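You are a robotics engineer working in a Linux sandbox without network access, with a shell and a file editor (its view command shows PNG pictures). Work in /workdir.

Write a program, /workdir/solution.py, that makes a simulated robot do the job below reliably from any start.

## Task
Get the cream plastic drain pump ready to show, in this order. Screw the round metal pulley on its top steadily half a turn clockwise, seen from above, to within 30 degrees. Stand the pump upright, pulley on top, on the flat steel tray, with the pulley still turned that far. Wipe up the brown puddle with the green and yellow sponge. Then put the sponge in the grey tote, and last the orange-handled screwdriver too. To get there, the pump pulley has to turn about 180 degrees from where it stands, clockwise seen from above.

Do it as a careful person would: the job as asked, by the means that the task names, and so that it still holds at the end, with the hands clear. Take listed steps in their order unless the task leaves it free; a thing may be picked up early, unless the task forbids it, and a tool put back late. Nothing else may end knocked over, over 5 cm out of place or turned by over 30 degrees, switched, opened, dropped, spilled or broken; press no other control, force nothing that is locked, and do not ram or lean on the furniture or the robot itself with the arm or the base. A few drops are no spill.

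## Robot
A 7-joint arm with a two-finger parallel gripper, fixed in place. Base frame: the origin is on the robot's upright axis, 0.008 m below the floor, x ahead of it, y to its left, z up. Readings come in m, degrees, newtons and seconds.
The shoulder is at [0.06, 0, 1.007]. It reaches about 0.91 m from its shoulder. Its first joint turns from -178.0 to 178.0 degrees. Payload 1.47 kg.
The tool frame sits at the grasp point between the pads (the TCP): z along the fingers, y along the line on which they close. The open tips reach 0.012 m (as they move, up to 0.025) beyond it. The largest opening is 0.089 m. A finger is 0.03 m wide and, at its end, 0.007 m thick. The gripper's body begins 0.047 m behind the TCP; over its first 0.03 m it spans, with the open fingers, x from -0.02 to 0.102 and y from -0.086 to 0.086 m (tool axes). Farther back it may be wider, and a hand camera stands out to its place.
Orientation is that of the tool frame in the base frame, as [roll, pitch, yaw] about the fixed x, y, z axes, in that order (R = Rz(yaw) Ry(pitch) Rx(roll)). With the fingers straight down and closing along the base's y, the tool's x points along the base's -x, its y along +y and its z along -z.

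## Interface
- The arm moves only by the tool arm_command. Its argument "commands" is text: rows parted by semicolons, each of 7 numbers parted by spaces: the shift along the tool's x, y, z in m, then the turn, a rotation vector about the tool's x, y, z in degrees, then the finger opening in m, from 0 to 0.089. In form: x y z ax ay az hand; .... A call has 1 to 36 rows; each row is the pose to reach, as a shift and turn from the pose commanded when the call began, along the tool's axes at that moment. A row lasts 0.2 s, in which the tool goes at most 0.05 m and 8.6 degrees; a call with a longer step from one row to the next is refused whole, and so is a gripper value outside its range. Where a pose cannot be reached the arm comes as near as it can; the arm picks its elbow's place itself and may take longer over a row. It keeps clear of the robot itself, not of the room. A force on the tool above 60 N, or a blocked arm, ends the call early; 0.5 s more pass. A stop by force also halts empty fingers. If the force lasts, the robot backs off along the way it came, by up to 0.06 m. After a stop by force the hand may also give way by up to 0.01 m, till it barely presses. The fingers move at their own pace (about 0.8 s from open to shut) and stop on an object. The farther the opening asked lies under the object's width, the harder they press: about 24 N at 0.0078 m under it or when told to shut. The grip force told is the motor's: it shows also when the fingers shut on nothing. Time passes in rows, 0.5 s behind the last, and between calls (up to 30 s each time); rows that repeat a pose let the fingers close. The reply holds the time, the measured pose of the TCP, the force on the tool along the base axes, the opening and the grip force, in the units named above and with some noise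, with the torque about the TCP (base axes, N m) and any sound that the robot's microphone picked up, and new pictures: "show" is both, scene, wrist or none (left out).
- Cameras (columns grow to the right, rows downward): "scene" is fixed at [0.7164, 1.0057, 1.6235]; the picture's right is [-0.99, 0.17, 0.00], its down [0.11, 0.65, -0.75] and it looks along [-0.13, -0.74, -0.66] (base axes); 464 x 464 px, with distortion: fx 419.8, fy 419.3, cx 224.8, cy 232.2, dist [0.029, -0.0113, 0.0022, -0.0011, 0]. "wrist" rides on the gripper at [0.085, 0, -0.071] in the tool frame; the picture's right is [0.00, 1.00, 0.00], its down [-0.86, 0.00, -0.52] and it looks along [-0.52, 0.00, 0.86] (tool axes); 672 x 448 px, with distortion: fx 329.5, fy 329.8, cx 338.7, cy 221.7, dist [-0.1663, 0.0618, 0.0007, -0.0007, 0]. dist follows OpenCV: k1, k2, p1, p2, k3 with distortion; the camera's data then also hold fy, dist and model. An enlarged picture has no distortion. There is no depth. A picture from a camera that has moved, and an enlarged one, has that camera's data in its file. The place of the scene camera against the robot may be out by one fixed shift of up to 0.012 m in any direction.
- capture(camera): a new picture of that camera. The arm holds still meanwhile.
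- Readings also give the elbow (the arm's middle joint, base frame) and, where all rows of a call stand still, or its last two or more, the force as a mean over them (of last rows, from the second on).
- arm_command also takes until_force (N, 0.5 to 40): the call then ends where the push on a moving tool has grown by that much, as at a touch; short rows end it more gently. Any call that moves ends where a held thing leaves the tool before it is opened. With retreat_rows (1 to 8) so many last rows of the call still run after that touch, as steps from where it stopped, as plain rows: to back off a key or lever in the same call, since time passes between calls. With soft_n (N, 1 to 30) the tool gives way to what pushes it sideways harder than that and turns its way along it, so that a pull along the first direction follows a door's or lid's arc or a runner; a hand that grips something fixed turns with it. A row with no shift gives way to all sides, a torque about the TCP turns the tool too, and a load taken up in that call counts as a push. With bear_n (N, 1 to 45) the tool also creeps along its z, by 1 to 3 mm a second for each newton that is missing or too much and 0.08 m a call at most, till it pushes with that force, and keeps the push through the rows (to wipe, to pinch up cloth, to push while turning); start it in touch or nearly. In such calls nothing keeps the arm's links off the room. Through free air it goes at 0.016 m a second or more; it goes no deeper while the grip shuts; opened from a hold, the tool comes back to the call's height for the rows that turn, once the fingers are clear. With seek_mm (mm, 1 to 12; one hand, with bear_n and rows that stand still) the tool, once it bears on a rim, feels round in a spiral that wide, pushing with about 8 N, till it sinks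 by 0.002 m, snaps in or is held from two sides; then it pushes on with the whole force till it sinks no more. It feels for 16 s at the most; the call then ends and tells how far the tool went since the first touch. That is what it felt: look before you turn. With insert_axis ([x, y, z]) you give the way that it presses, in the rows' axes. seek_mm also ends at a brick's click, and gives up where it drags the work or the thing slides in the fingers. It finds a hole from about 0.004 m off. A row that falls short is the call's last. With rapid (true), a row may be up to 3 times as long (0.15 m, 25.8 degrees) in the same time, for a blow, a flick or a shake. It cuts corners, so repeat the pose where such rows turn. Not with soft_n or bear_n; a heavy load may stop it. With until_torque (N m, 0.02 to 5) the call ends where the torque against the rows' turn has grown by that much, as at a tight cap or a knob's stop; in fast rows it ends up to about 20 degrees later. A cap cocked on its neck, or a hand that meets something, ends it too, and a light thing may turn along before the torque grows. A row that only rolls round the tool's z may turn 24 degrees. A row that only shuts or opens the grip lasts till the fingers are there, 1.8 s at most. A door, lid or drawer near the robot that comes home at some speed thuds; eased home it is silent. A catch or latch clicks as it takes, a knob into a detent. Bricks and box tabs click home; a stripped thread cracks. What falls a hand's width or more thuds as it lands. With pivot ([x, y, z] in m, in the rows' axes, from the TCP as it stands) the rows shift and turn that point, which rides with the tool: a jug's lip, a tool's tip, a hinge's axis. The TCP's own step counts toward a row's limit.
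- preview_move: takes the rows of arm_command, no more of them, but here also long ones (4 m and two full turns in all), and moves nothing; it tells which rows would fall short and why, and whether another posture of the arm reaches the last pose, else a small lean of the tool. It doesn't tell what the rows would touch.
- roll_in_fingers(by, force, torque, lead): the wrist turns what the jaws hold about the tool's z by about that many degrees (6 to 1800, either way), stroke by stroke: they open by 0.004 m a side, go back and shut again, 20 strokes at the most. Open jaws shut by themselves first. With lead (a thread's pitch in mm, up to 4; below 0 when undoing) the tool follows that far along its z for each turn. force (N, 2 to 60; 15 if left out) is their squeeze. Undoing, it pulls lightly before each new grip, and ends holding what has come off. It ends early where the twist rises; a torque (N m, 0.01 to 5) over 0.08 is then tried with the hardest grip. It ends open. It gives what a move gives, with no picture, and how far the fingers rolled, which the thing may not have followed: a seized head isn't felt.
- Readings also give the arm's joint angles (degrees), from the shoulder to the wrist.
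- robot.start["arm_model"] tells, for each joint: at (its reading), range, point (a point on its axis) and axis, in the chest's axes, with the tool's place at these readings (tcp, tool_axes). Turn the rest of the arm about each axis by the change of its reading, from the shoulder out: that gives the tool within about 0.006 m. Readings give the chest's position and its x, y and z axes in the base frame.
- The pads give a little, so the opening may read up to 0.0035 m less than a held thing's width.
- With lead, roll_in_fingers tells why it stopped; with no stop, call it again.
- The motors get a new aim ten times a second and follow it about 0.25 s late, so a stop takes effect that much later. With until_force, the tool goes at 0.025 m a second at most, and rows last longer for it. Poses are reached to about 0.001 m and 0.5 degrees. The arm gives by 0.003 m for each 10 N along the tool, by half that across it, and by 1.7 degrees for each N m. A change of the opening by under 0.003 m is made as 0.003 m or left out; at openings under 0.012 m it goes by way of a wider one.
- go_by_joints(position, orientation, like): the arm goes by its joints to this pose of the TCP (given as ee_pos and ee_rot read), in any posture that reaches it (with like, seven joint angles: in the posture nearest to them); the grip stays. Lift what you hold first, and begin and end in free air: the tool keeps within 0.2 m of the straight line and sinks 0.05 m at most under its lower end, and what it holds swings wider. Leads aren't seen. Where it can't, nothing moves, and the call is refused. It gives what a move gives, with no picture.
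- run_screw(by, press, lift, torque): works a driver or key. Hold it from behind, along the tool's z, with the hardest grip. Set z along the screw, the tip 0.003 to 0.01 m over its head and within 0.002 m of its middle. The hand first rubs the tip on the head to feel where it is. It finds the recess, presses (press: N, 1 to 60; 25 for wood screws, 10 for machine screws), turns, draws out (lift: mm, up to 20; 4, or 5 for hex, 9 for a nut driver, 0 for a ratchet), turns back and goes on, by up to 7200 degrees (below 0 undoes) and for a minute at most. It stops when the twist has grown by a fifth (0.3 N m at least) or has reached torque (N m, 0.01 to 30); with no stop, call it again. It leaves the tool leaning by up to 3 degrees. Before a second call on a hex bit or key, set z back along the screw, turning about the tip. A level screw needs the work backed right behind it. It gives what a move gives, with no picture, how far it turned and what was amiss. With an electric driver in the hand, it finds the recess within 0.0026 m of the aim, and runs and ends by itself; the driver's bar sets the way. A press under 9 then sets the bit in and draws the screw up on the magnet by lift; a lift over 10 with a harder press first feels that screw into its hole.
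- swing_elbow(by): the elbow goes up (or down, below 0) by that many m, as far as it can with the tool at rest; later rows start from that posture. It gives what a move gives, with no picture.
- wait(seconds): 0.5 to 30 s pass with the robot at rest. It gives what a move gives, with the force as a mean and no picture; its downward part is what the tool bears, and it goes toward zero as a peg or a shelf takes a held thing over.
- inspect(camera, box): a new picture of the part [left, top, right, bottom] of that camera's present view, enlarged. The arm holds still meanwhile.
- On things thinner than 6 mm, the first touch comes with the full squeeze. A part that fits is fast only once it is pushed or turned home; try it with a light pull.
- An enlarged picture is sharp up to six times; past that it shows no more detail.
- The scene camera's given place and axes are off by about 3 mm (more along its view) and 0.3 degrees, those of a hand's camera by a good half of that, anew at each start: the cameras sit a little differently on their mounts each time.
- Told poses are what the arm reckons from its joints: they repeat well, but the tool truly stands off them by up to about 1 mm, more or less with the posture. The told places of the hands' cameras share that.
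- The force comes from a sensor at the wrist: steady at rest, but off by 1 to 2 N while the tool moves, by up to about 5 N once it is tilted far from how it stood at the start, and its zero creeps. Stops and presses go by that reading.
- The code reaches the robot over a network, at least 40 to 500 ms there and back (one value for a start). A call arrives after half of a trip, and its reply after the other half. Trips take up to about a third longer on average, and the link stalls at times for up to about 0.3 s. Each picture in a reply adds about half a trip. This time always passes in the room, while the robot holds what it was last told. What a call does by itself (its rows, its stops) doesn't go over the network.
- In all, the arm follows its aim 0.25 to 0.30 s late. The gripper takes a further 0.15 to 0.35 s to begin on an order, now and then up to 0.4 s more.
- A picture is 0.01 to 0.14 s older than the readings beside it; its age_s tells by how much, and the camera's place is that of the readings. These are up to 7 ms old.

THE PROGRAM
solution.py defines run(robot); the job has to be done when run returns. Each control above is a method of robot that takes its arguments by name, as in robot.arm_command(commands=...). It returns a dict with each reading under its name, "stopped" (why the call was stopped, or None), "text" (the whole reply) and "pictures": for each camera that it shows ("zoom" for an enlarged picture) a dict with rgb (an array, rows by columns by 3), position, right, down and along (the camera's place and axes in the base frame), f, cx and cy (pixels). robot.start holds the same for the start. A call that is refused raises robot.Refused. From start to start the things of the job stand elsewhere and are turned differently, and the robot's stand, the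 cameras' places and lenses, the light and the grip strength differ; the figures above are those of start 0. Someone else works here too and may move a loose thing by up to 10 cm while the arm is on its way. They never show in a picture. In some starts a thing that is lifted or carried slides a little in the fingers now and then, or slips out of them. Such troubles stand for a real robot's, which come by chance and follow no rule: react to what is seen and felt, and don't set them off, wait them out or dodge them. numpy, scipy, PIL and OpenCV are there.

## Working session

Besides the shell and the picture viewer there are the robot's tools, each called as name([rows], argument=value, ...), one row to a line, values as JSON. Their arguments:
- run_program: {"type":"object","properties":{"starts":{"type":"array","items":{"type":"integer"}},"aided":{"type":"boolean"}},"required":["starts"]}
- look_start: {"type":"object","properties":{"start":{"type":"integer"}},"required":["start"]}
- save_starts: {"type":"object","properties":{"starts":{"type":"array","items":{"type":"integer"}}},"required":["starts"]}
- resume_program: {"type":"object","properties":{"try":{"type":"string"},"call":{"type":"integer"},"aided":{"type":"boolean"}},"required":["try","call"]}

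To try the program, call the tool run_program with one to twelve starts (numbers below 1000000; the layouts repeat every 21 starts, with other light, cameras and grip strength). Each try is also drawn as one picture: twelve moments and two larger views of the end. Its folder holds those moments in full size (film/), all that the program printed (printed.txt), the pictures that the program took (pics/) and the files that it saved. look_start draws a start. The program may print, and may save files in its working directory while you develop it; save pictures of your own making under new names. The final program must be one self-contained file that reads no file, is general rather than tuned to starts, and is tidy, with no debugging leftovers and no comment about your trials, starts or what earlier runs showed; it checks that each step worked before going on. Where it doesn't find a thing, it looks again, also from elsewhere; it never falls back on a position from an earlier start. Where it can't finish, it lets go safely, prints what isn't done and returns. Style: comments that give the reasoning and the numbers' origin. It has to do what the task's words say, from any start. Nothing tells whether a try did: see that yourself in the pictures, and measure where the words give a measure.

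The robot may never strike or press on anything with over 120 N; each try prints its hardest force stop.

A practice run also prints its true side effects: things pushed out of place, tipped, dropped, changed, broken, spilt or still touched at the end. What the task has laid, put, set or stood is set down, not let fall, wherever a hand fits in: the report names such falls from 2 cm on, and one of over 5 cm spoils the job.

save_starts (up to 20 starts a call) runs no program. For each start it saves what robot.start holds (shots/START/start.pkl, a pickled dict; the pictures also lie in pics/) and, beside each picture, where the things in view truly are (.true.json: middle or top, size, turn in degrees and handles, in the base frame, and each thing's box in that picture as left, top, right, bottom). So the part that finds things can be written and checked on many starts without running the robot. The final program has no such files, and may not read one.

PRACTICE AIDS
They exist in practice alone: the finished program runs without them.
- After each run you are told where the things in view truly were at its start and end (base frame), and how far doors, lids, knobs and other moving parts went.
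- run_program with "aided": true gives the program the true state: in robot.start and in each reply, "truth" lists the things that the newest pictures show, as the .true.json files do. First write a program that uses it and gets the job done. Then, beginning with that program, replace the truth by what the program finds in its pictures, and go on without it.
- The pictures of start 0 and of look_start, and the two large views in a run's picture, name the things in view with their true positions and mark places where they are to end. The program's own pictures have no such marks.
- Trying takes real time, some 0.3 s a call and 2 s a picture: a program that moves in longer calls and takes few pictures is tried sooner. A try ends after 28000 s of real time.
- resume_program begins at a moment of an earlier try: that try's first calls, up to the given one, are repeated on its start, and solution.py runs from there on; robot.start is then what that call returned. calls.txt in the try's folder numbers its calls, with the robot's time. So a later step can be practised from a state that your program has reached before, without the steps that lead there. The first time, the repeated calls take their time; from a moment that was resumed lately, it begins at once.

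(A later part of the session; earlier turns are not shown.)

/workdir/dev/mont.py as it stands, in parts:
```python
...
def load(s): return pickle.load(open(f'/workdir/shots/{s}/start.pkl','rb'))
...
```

View /workdir/view/s0.png

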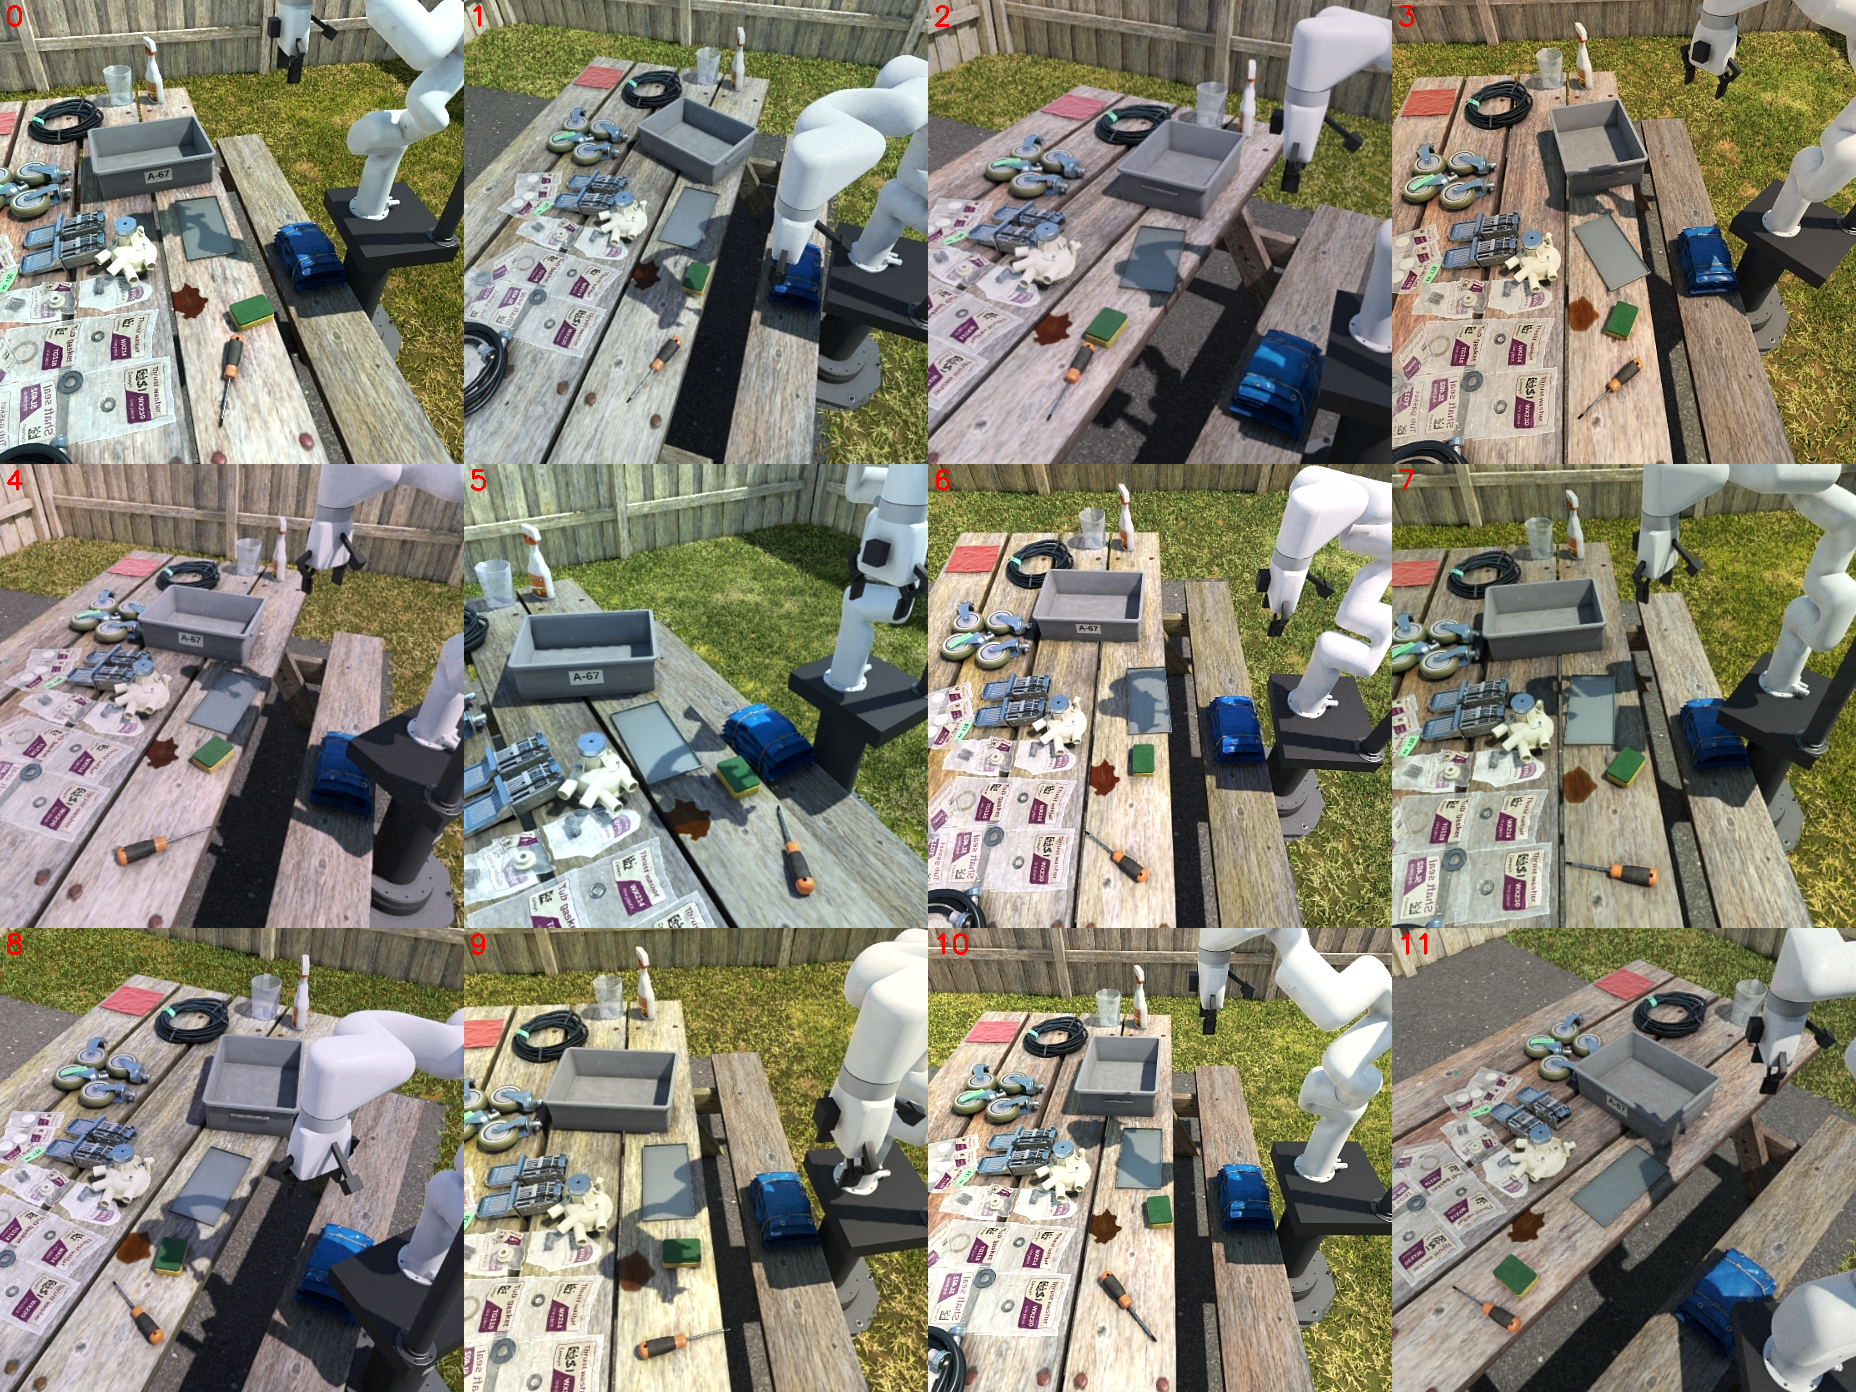

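View /workdir/view/w0.png

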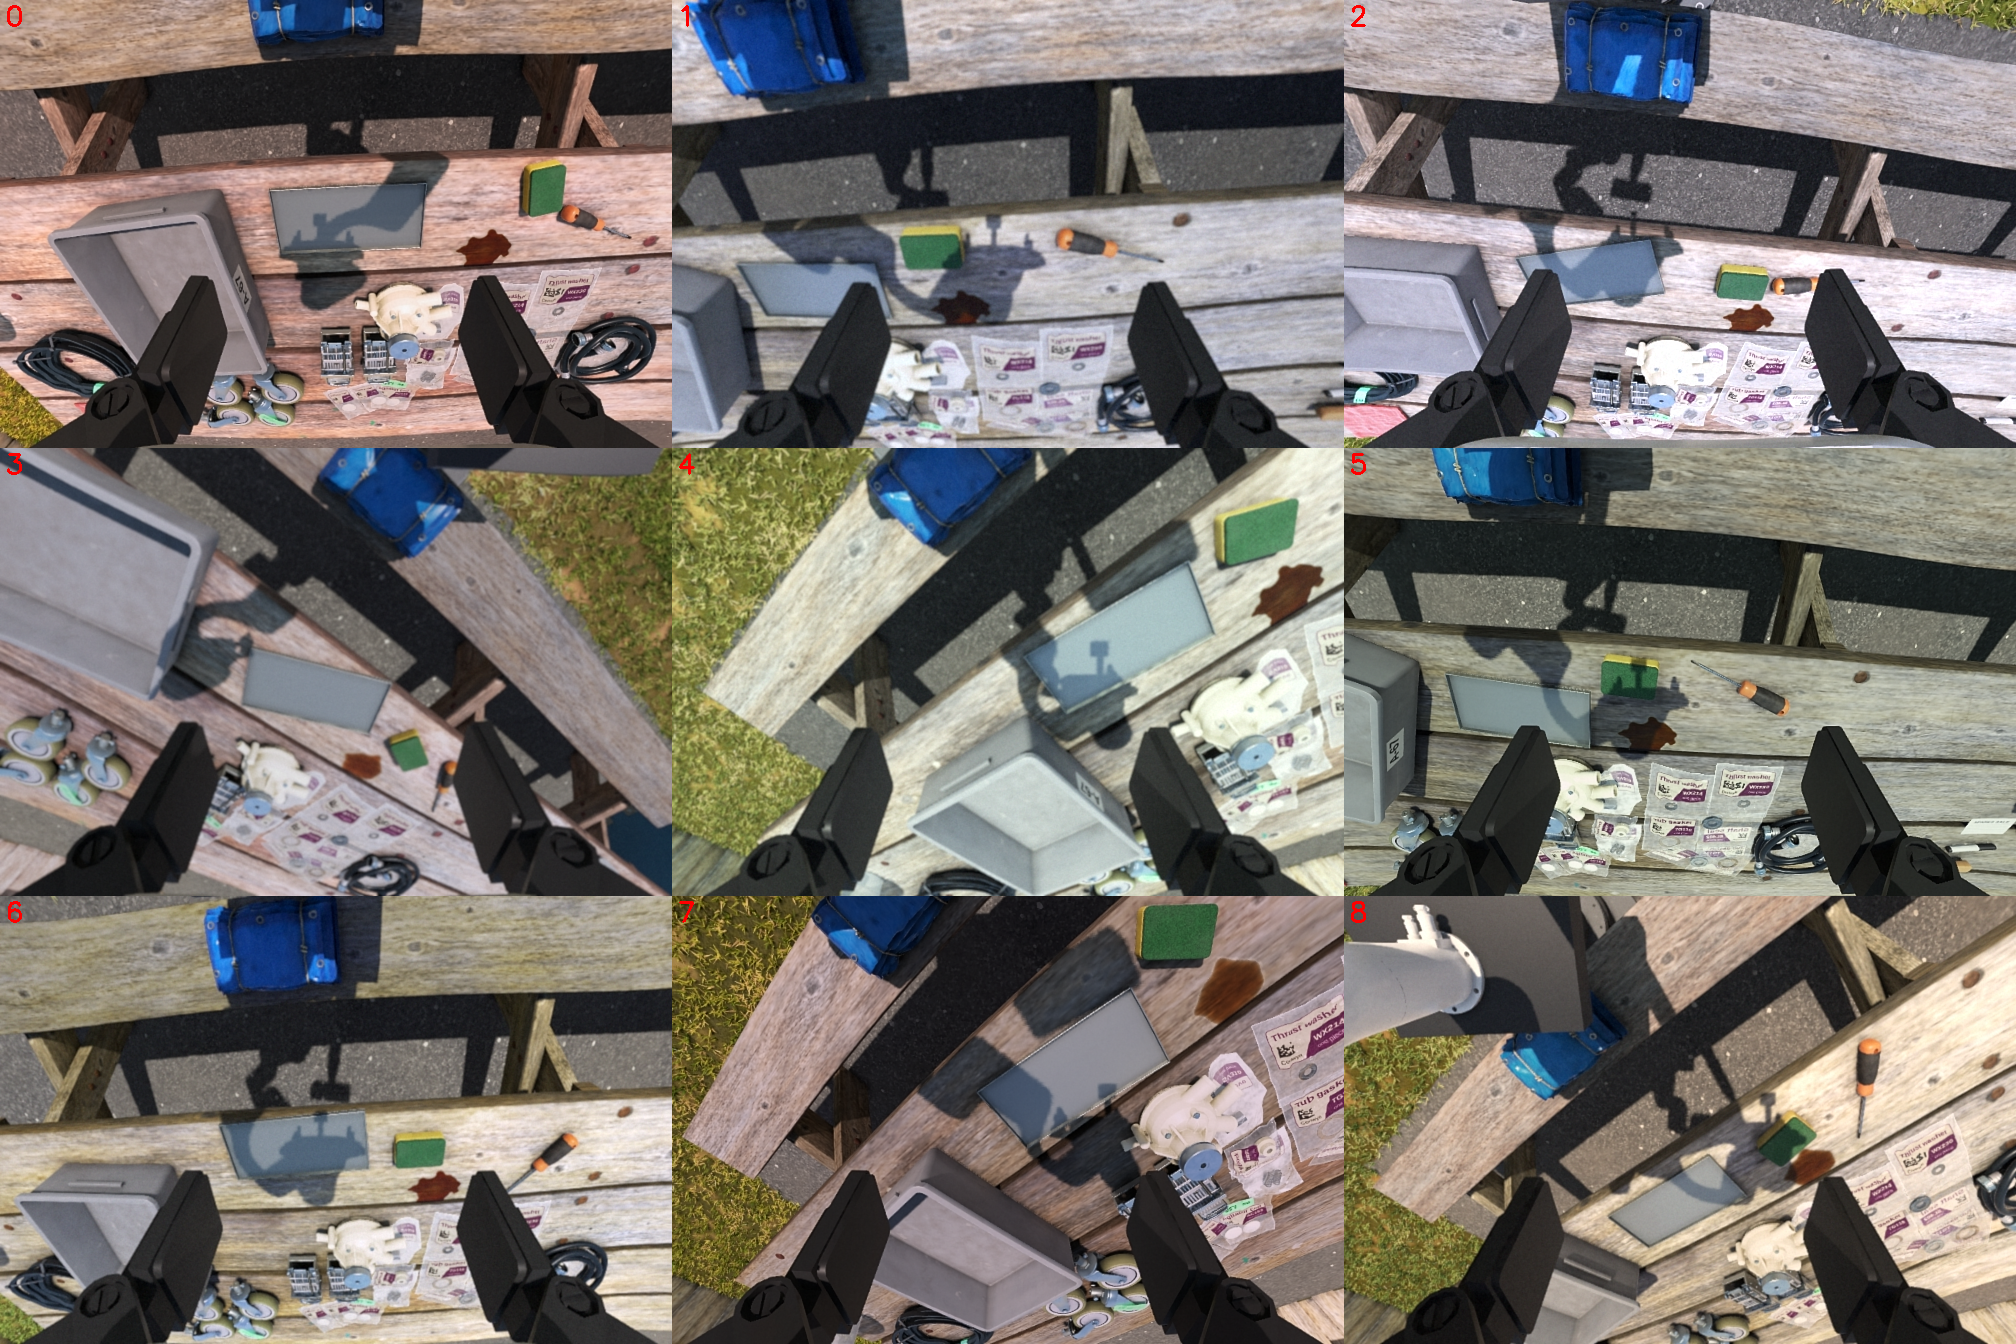

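View /workdir/view/s1.png

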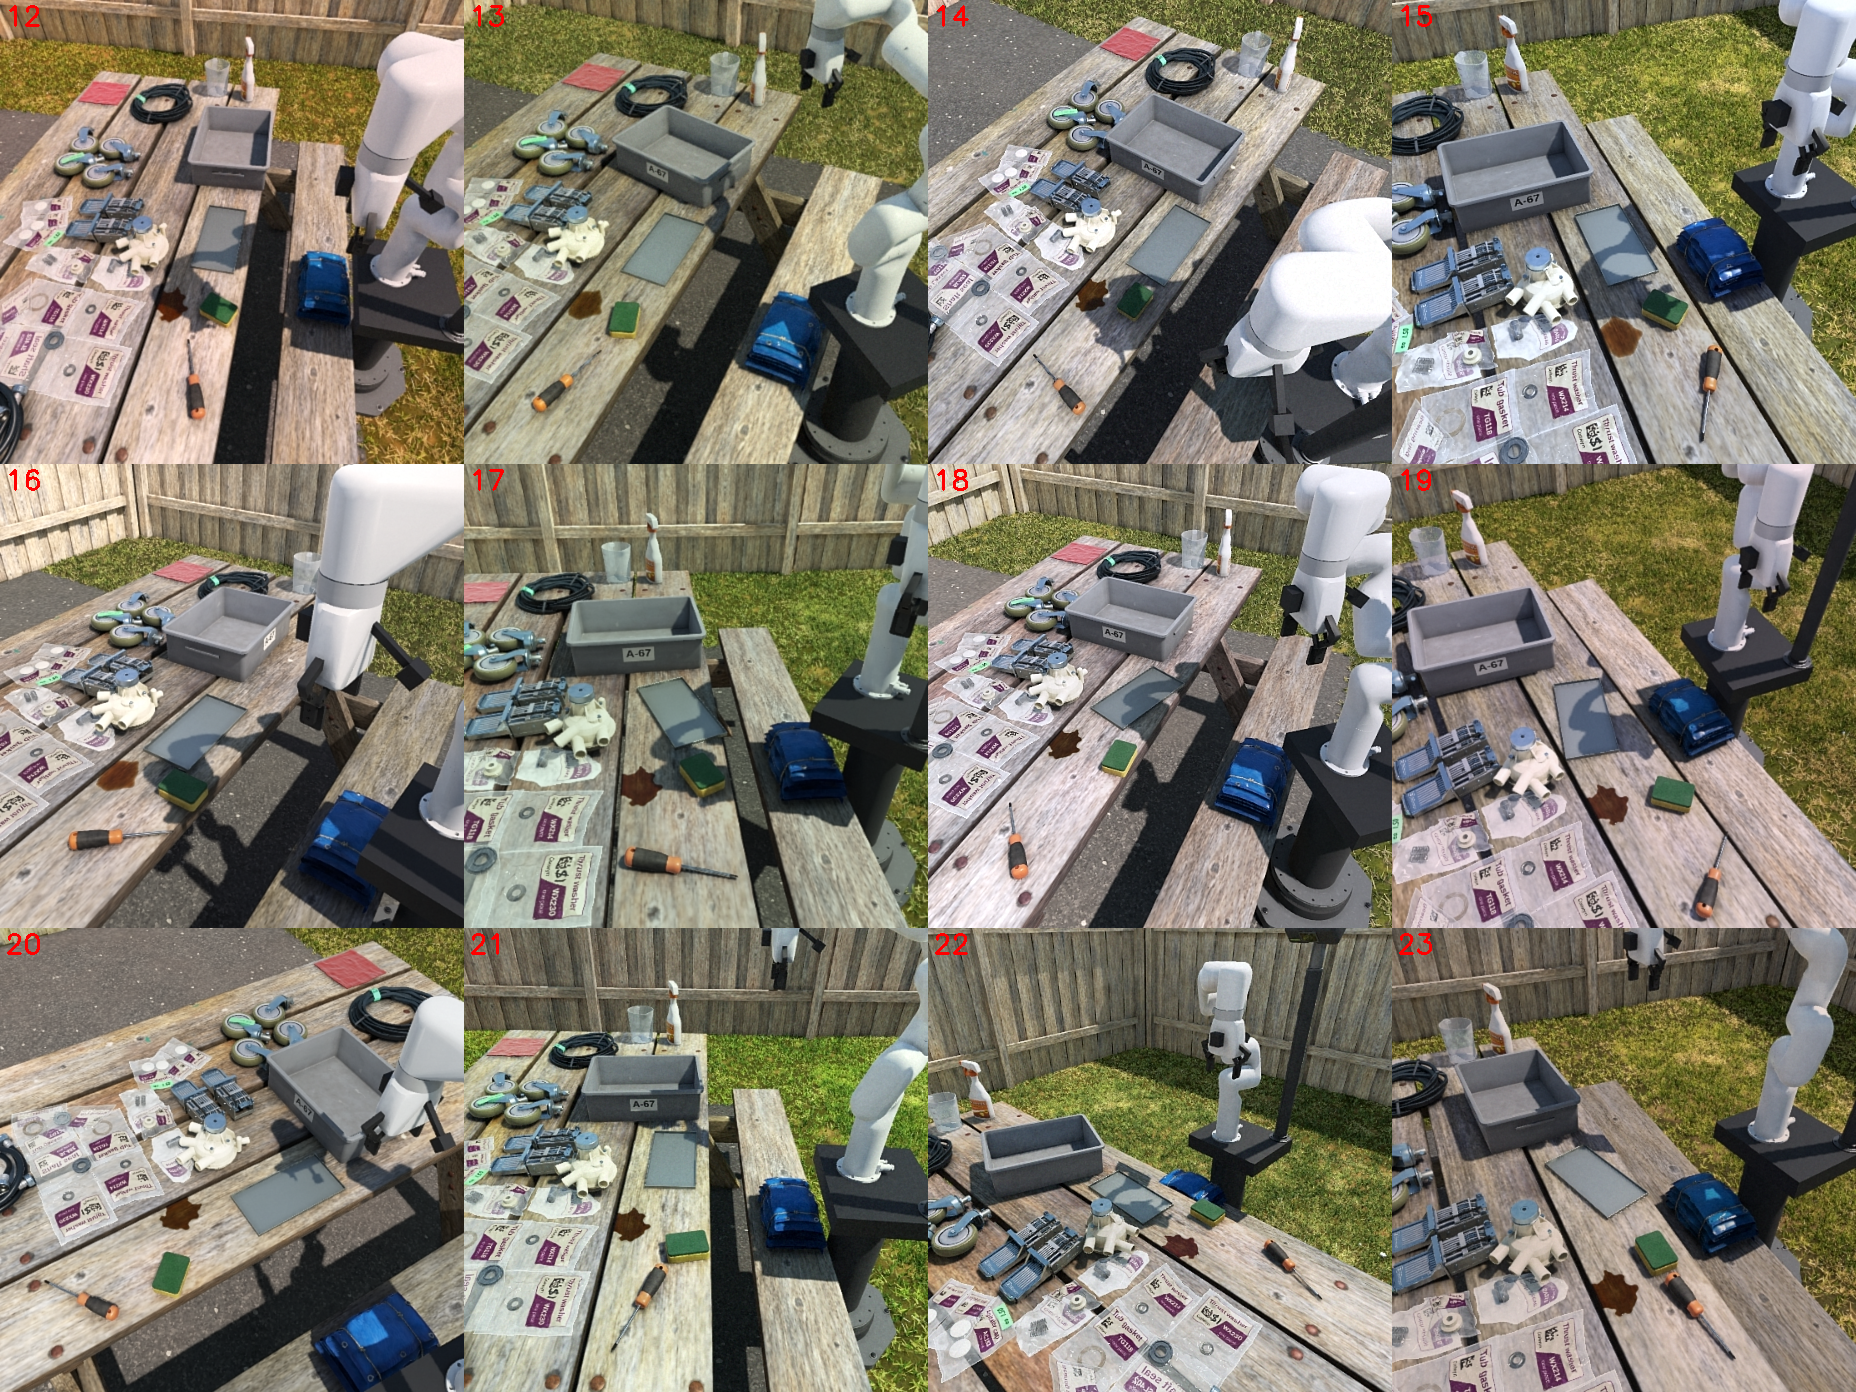

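```bash
cd /workdir; python3 - <<'E'
import json,pickle,numpy as np
for s in [0,21,1,22,2,23,3,24]:
    d=pickle.load(open(f'/workdir/shots/{s}/start.pkl','rb'))
    T={}
    for c in ('scene','wrist'):
        for t in json.load(open(f'/workdir/shots/{s}/pics/000_{c}.true.json'))['things']: T[t['name']]=t
    p=d['pictures']
    print(s,[(c,p[c]['f'],p[c]['cx'],p[c]['cy'],p[c]['dist'],p[c]['rgb'].shape) for c in p])
    for n,t in T.items():
        print('    ',n,t.get('centre',t.get('top')),t.get('yaw',''),t.get('now',''))
E
```

```text
0 [('scene', 419.8, 224.8, 232.2, array([ 0.029 , -0.0113,  0.0022, -0.0011,  0.    ]), (464, 464, 3)), ('wrist', 329.5, 338.7, 221.7, array([-0.1663,  0.0618,  0.0007, -0.0007,  0.    ]), (448, 672, 3))]
     pump pulley [0.834, 0.139, 0.892]  0.0
     drain pump [0.845, 0.154, 0.823] 93.0 
     steel tray inside [0.618, 0.031, 0.77] -177.0 
     sponge [0.545, 0.387, 0.784]  
     sale box [0.758, -0.312, 0.772] -172.0 
     cross screwdriver [0.627, 0.547, 0.783] 70.0 
21 [('scene', 422.5, 224.8, 232.2, array([ 0.029 , -0.0113,  0.0022, -0.0011,  0.    ]), (464, 464, 3)), ('wrist', 329.5, 338.7, 221.7, array([-0.1663,  0.0618,  0.0007, -0.0007,  0.    ]), (448, 672, 3))]
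     pump pulley [0.834, 0.139, 0.892]  0.0
     drain pump [0.845, 0.154, 0.823] 93.0 
     steel tray inside [0.618, 0.031, 0.77] -177.0 
     sponge [0.545, 0.387, 0.784]  
     sale box [0.758, -0.312, 0.772] -172.0 
     cross screwdriver [0.627, 0.547, 0.783] 70.0 
1 [('scene', 378.0, 224.8, 232.2, array([ 0.029 , -0.0113,  0.0022, -0.0011,  0.    ]), (464, 464, 3)), ('wrist', 329.5, 338.7, 221.7, array([-0.1663,  0.0618,  0.0007, -0.0007,  0.    ]), (448, 672, 3))]
     pump pulley [0.853, 0.153, 0.879]  0.0
     drain pump [0.864, 0.168, 0.809] 94.0 
     steel tray inside [0.664, 0.046, 0.756] 1.0 
     sponge [0.552, 0.294, 0.771]  
     sale box [0.77, -0.322, 0.758] -20.0 
     cross screwdriver [0.561, 0.593, 0.77] 73.0 
22 [('scene', 376.6, 224.8, 232.2, array([ 0.029 , -0.0113,  0.0022, -0.0011,  0.    ]), (464, 464, 3)), ('wrist', 329.5, 338.7, 221.7, array([-0.1663,  0.0618,  0.0007, -0.0007,  0.    ]), (448, 672, 3))]
     pump pulley [0.853, 0.153, 0.879]  0.0
     drain pump [0.864, 0.168, 0.809] 94.0 
     steel tray inside [0.664, 0.046, 0.756] 1.0 
     sponge [0.552, 0.294, 0.771]  
     sale box [0.77, -0.322, 0.758] -20.0 
     cross screwdriver [0.561, 0.593, 0.77] 73.0 
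2 [('scene', 580.7, 224.8, 232.2, array([ 0.029 , -0.0113,  0.0022, -0.0011,  0.    ]), (464, 464, 3)), ('wrist', 329.5, 338.7, 221.7, array([-0.1663,  0.0618,  0.0007, -0.0007,  0.    ]), (448, 672, 3))]
     pump pulley [0.89, 0.069, 0.876]  0.0
     drain pump [0.903, 0.081, 0.806] 83.0 
     steel tray inside [0.647, -0.072, 0.753] 10.0 
     sponge [0.656, 0.232, 0.768]  
     sale box [0.7, -0.496, 0.755] 86.0 
     cross screwdriver [0.666, 0.401, 0.767] 91.0 
23 [('scene', 445.4, 224.8, 232.2, array([ 0.029 , -0.0113,  0.0022, -0.0011,  0.    ]), (464, 464, 3)), ('wrist', 329.5, 338.7, 221.7, array([-0.1663,  0.0618,  0.0007, -0.0007,  0.    ]), (448, 672, 3))]
     pump pulley [0.89, 0.069, 0.876]  0.0
     drain pump [0.903, 0.081, 0.806] 83.0 
     steel tray inside [0.647, -0.072, 0.753] 10.0 
     sponge [0.656, 0.232, 0.768]  
     sale box [0.7, -0.496, 0.755] 86.0 
     cross screwdriver [0.666, 0.401, 0.767] 91.0 
3 [('scene', 371.5, 224.8, 232.2, array([ 0.029 , -0.0113,  0.0022, -0.0011,  0.    ]), (464, 464, 3)), ('wrist', 329.5, 338.7, 221.7, array([-0.1663,  0.0618,  0.0007, -0.0007,  0.    ]), (448, 672, 3))]
     pump pulley [0.765, -0.45, 0.881]  0.0
     drain pump [0.784, -0.447, 0.811] 50.0 
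     steel tray inside [0.57, -0.33, 0.758] -17.0 
     sponge [0.721, -0.123, 0.773]  
     sale box [0.286, -0.7, 0.76] 60.0 
     cross screwdriver [0.871, -0.017, 0.772] -4.0 
24 [('scene', 392.3, 224.8, 232.2, array([ 0.029 , -0.0113,  0.0022, -0.0011,  0.    ]), (464, 464, 3)), ('wrist', 329.5, 338.7, 221.7, array([-0.1663,  0.0618,  0.0007, -0.0007,  0.    ]), (448, 672, 3))]
     pump pulley [0.765, -0.45, 0.881]  0.0
     drain pump [0.784, -0.447, 0.811] 50.0 
     steel tray inside [0.57, -0.33, 0.758] -17.0 
     sponge [0.721, -0.123, 0.773]  
     cross screwdriver [0.871, -0.017, 0.772] -4.0 
```

```bash
cd /workdir; cat > dev/truth.py <<'E'
import json,pickle,numpy as np
def truth(s):
    T={}
    for k in (s%21, s%21+21):
        try:
            for c in ('scene','wrist'):
                for t in json.load(open(f'/workdir/shots/{k}/pics/000_{c}.true.json'))['things']: T[t['name']]=t
        except FileNotFoundError: pass
    return T
E
python3 - <<'E'
import sys; sys.path.insert(0,'dev')
from truth import *
S=np.array([.06,0,1.007])
def need(p):
    r=np.hypot(*(np.array(p)-S)[:2])
    for th in range(0,80):
        t=np.radians(th)
        h=r-.247*np.sin(t)-.076*np.cos(t); z=p[2]+.247*np.cos(t)-.076*np.sin(t)-S[2]
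        if np.hypot(h,z)<.640: return round(r,3),th
    return round(r,3),None
for s in range(21):
    T=truth(s); sd=T['cross screwdriver']; h=np.array(sd['handles'][0]); az=np.degrees(np.arctan2(h[1],h[0]-.06))
    pu=T['pump pulley']['centre']; paz=np.degrees(np.arctan2(pu[1],pu[0]-.06))
    o=[s,'pul',need(pu),'yawrel',round(T['drain pump']['yaw']-paz),'tray',need(np.array(T['steel tray inside']['top'])+[0,0,.12]),(round(T['steel tray inside']['yaw']+90-T['drain pump']['yaw'])+90)%180-90,'sp',need(T['sponge']['centre']),'sd',need(h),'rel',round((sd['yaw']-az+180)%360-180)]
    if 'sale box' in T:
        b=T['sale box']; c=np.array(b['top']); baz=np.degrees(np.arctan2(c[1],c[0]-.06)); o+=['tote',need(c+[0,0,.02]),round((b['yaw']-baz+90)%180-90)]
    print(*[str(x).replace('np.float64','') for x in o])
import pickle
d=pickle.load(open('shots/0/start.pkl','rb'))
for s in range(0,40,4): print(pickle.load(open(f'shots/{s}/start.pkl','rb'))['joint angles'])
E
```

```text
0 pul ((0.786), 20) yawrel 83 tray ((0.559), 0) 0 sp ((0.62), 0) sd ((0.738), 6) rel 28 tote ((0.765), 12) 32
1 pul ((0.808), 25) yawrel 83 tray ((0.606), 0) -3 sp ((0.573), 0) sd ((0.725), 3) rel 25 tote ((0.78), 16) 4
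2 pul ((0.833), 32) yawrel 78 tray ((0.591), 0) 17 sp ((0.64), 0) sd ((0.698), 0) rel 61 tote ((0.81), 25) -56
3 pul ((0.836), 33) yawrel 83 tray ((0.607), 0) 23 sp ((0.672), 0) sd ((0.754), 10) rel -3 tote ((0.736), 5) -48
4 pul ((0.829), 31) yawrel 81 tray ((0.589), 0) -6 sp ((0.625), 0) sd ((0.85), 40) rel 176 tote ((0.832), 32) 20
5 pul ((0.817), 28) yawrel 87 tray ((0.642), 0) -5 sp ((0.572), 0) sd ((0.721), 2) rel -152 tote ((0.778), 16) 9
6 pul ((0.815), 27) yawrel 84 tray ((0.543), 0) 3 sp ((0.601), 0) sd ((0.788), 18) rel -78 tote ((0.873), None) 27
7 pul ((0.803), 24) yawrel 81 tray ((0.613), 0) -6 sp ((0.605), 0) sd ((0.781), 17) rel -62 tote ((0.819), 28) 28
8 pul ((0.828), 31) yawrel 85 tray ((0.602), 0) 0 sp ((0.644), 0) sd ((0.708), 0) rel -66 tote ((0.776), 15) -40
9 pul ((0.783), 19) yawrel 84 tray ((0.558), 0) 0 sp ((0.576), 0) sd ((0.738), 6) rel 154 tote ((0.806), 24) 20
10 pul ((0.799), 22) yawrel 84 tray ((0.573), 0) 0 sp ((0.55), 0) sd ((0.758), 11) rel 96 tote ((0.789), 19) -59
11 pul ((0.819), 28) yawrel 89 tray ((0.603), 0) 0 sp ((0.663), 0) sd ((0.657), 0) rel -22 tote ((0.884), None) 27
12 pul ((0.788), 20) yawrel 84 tray ((0.562), 0) 0 sp ((0.576), 0) sd ((0.726), 3) rel -112 tote ((0.746), 8) -49
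13 pul ((0.827), 30) yawrel 81 tray ((0.596), 0) 0 sp ((0.648), 0) sd ((0.838), 35) rel -146 tote ((0.799), 22) 14
14 pul ((0.844), 36) yawrel 88 tray ((0.624), 0) 0 sp ((0.615), 0) sd ((0.74), 6) rel -50 tote ((0.895), None) 26
15 pul ((0.831), 32) yawrel 80 tray ((0.598), 0) 0 sp ((0.645), 0) sd ((0.717), 1) rel 12 tote ((0.831), 32) 19
16 pul ((0.811), 26) yawrel 81 tray ((0.618), 0) 1 sp ((0.581), 0) sd ((0.753), 9) rel -177 tote ((0.854), 42) -61
17 pul ((0.834), 33) yawrel 77 tray ((0.591), 0) 20 sp ((0.653), 0) sd ((0.866), 53) rel 125 tote ((0.736), 5) 22
18 pul ((0.843), 36) yawrel 82 tray ((0.611), 0) -17 sp ((0.607), 0) sd ((0.865), 51) rel -89 tote ((0.859), 45) 21
19 pul ((0.811), 26) yawrel 75 tray ((0.595), 0) -16 sp ((0.676), 0) sd ((0.888), None) rel 168
20 pul ((0.833), 32) yawrel 79 tray ((0.6), 0) 0 sp ((0.696), 0) sd ((0.826), 30) rel -14 tote ((0.828), 31) 18
[-95.4, -48.0, 42.7, 88.6, 37.6, 124.3, 139.7]
[42.9, -19.7, 0.0, 106.3, 0.0, 93.4, -137.1]
[83.4, -12.7, 1.1, 90.7, 0.2, 102.1, -95.5]
[51.0, -5.8, 0.9, 78.0, 0.1, 108.0, -128.1]
[64.8, -15.2, 0.3, 99.4, 0.1, 95.8, -114.8]
[86.8, -31.6, -56.4, 96.7, -26.4, 100.8, -150.6]
[-97.7, -50.7, 42.4, 93.7, 37.9, 121.8, 134.7]
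[63.6, -39.7, -22.0, 108.9, -14.6, 108.2, -138.1]
[79.6, -46.9, -40.8, 111.3, -29.6, 105.4, -139.6]
[90.1, -23.7, -50.1, 102.5, -18.0, 93.1, -138.6]
```

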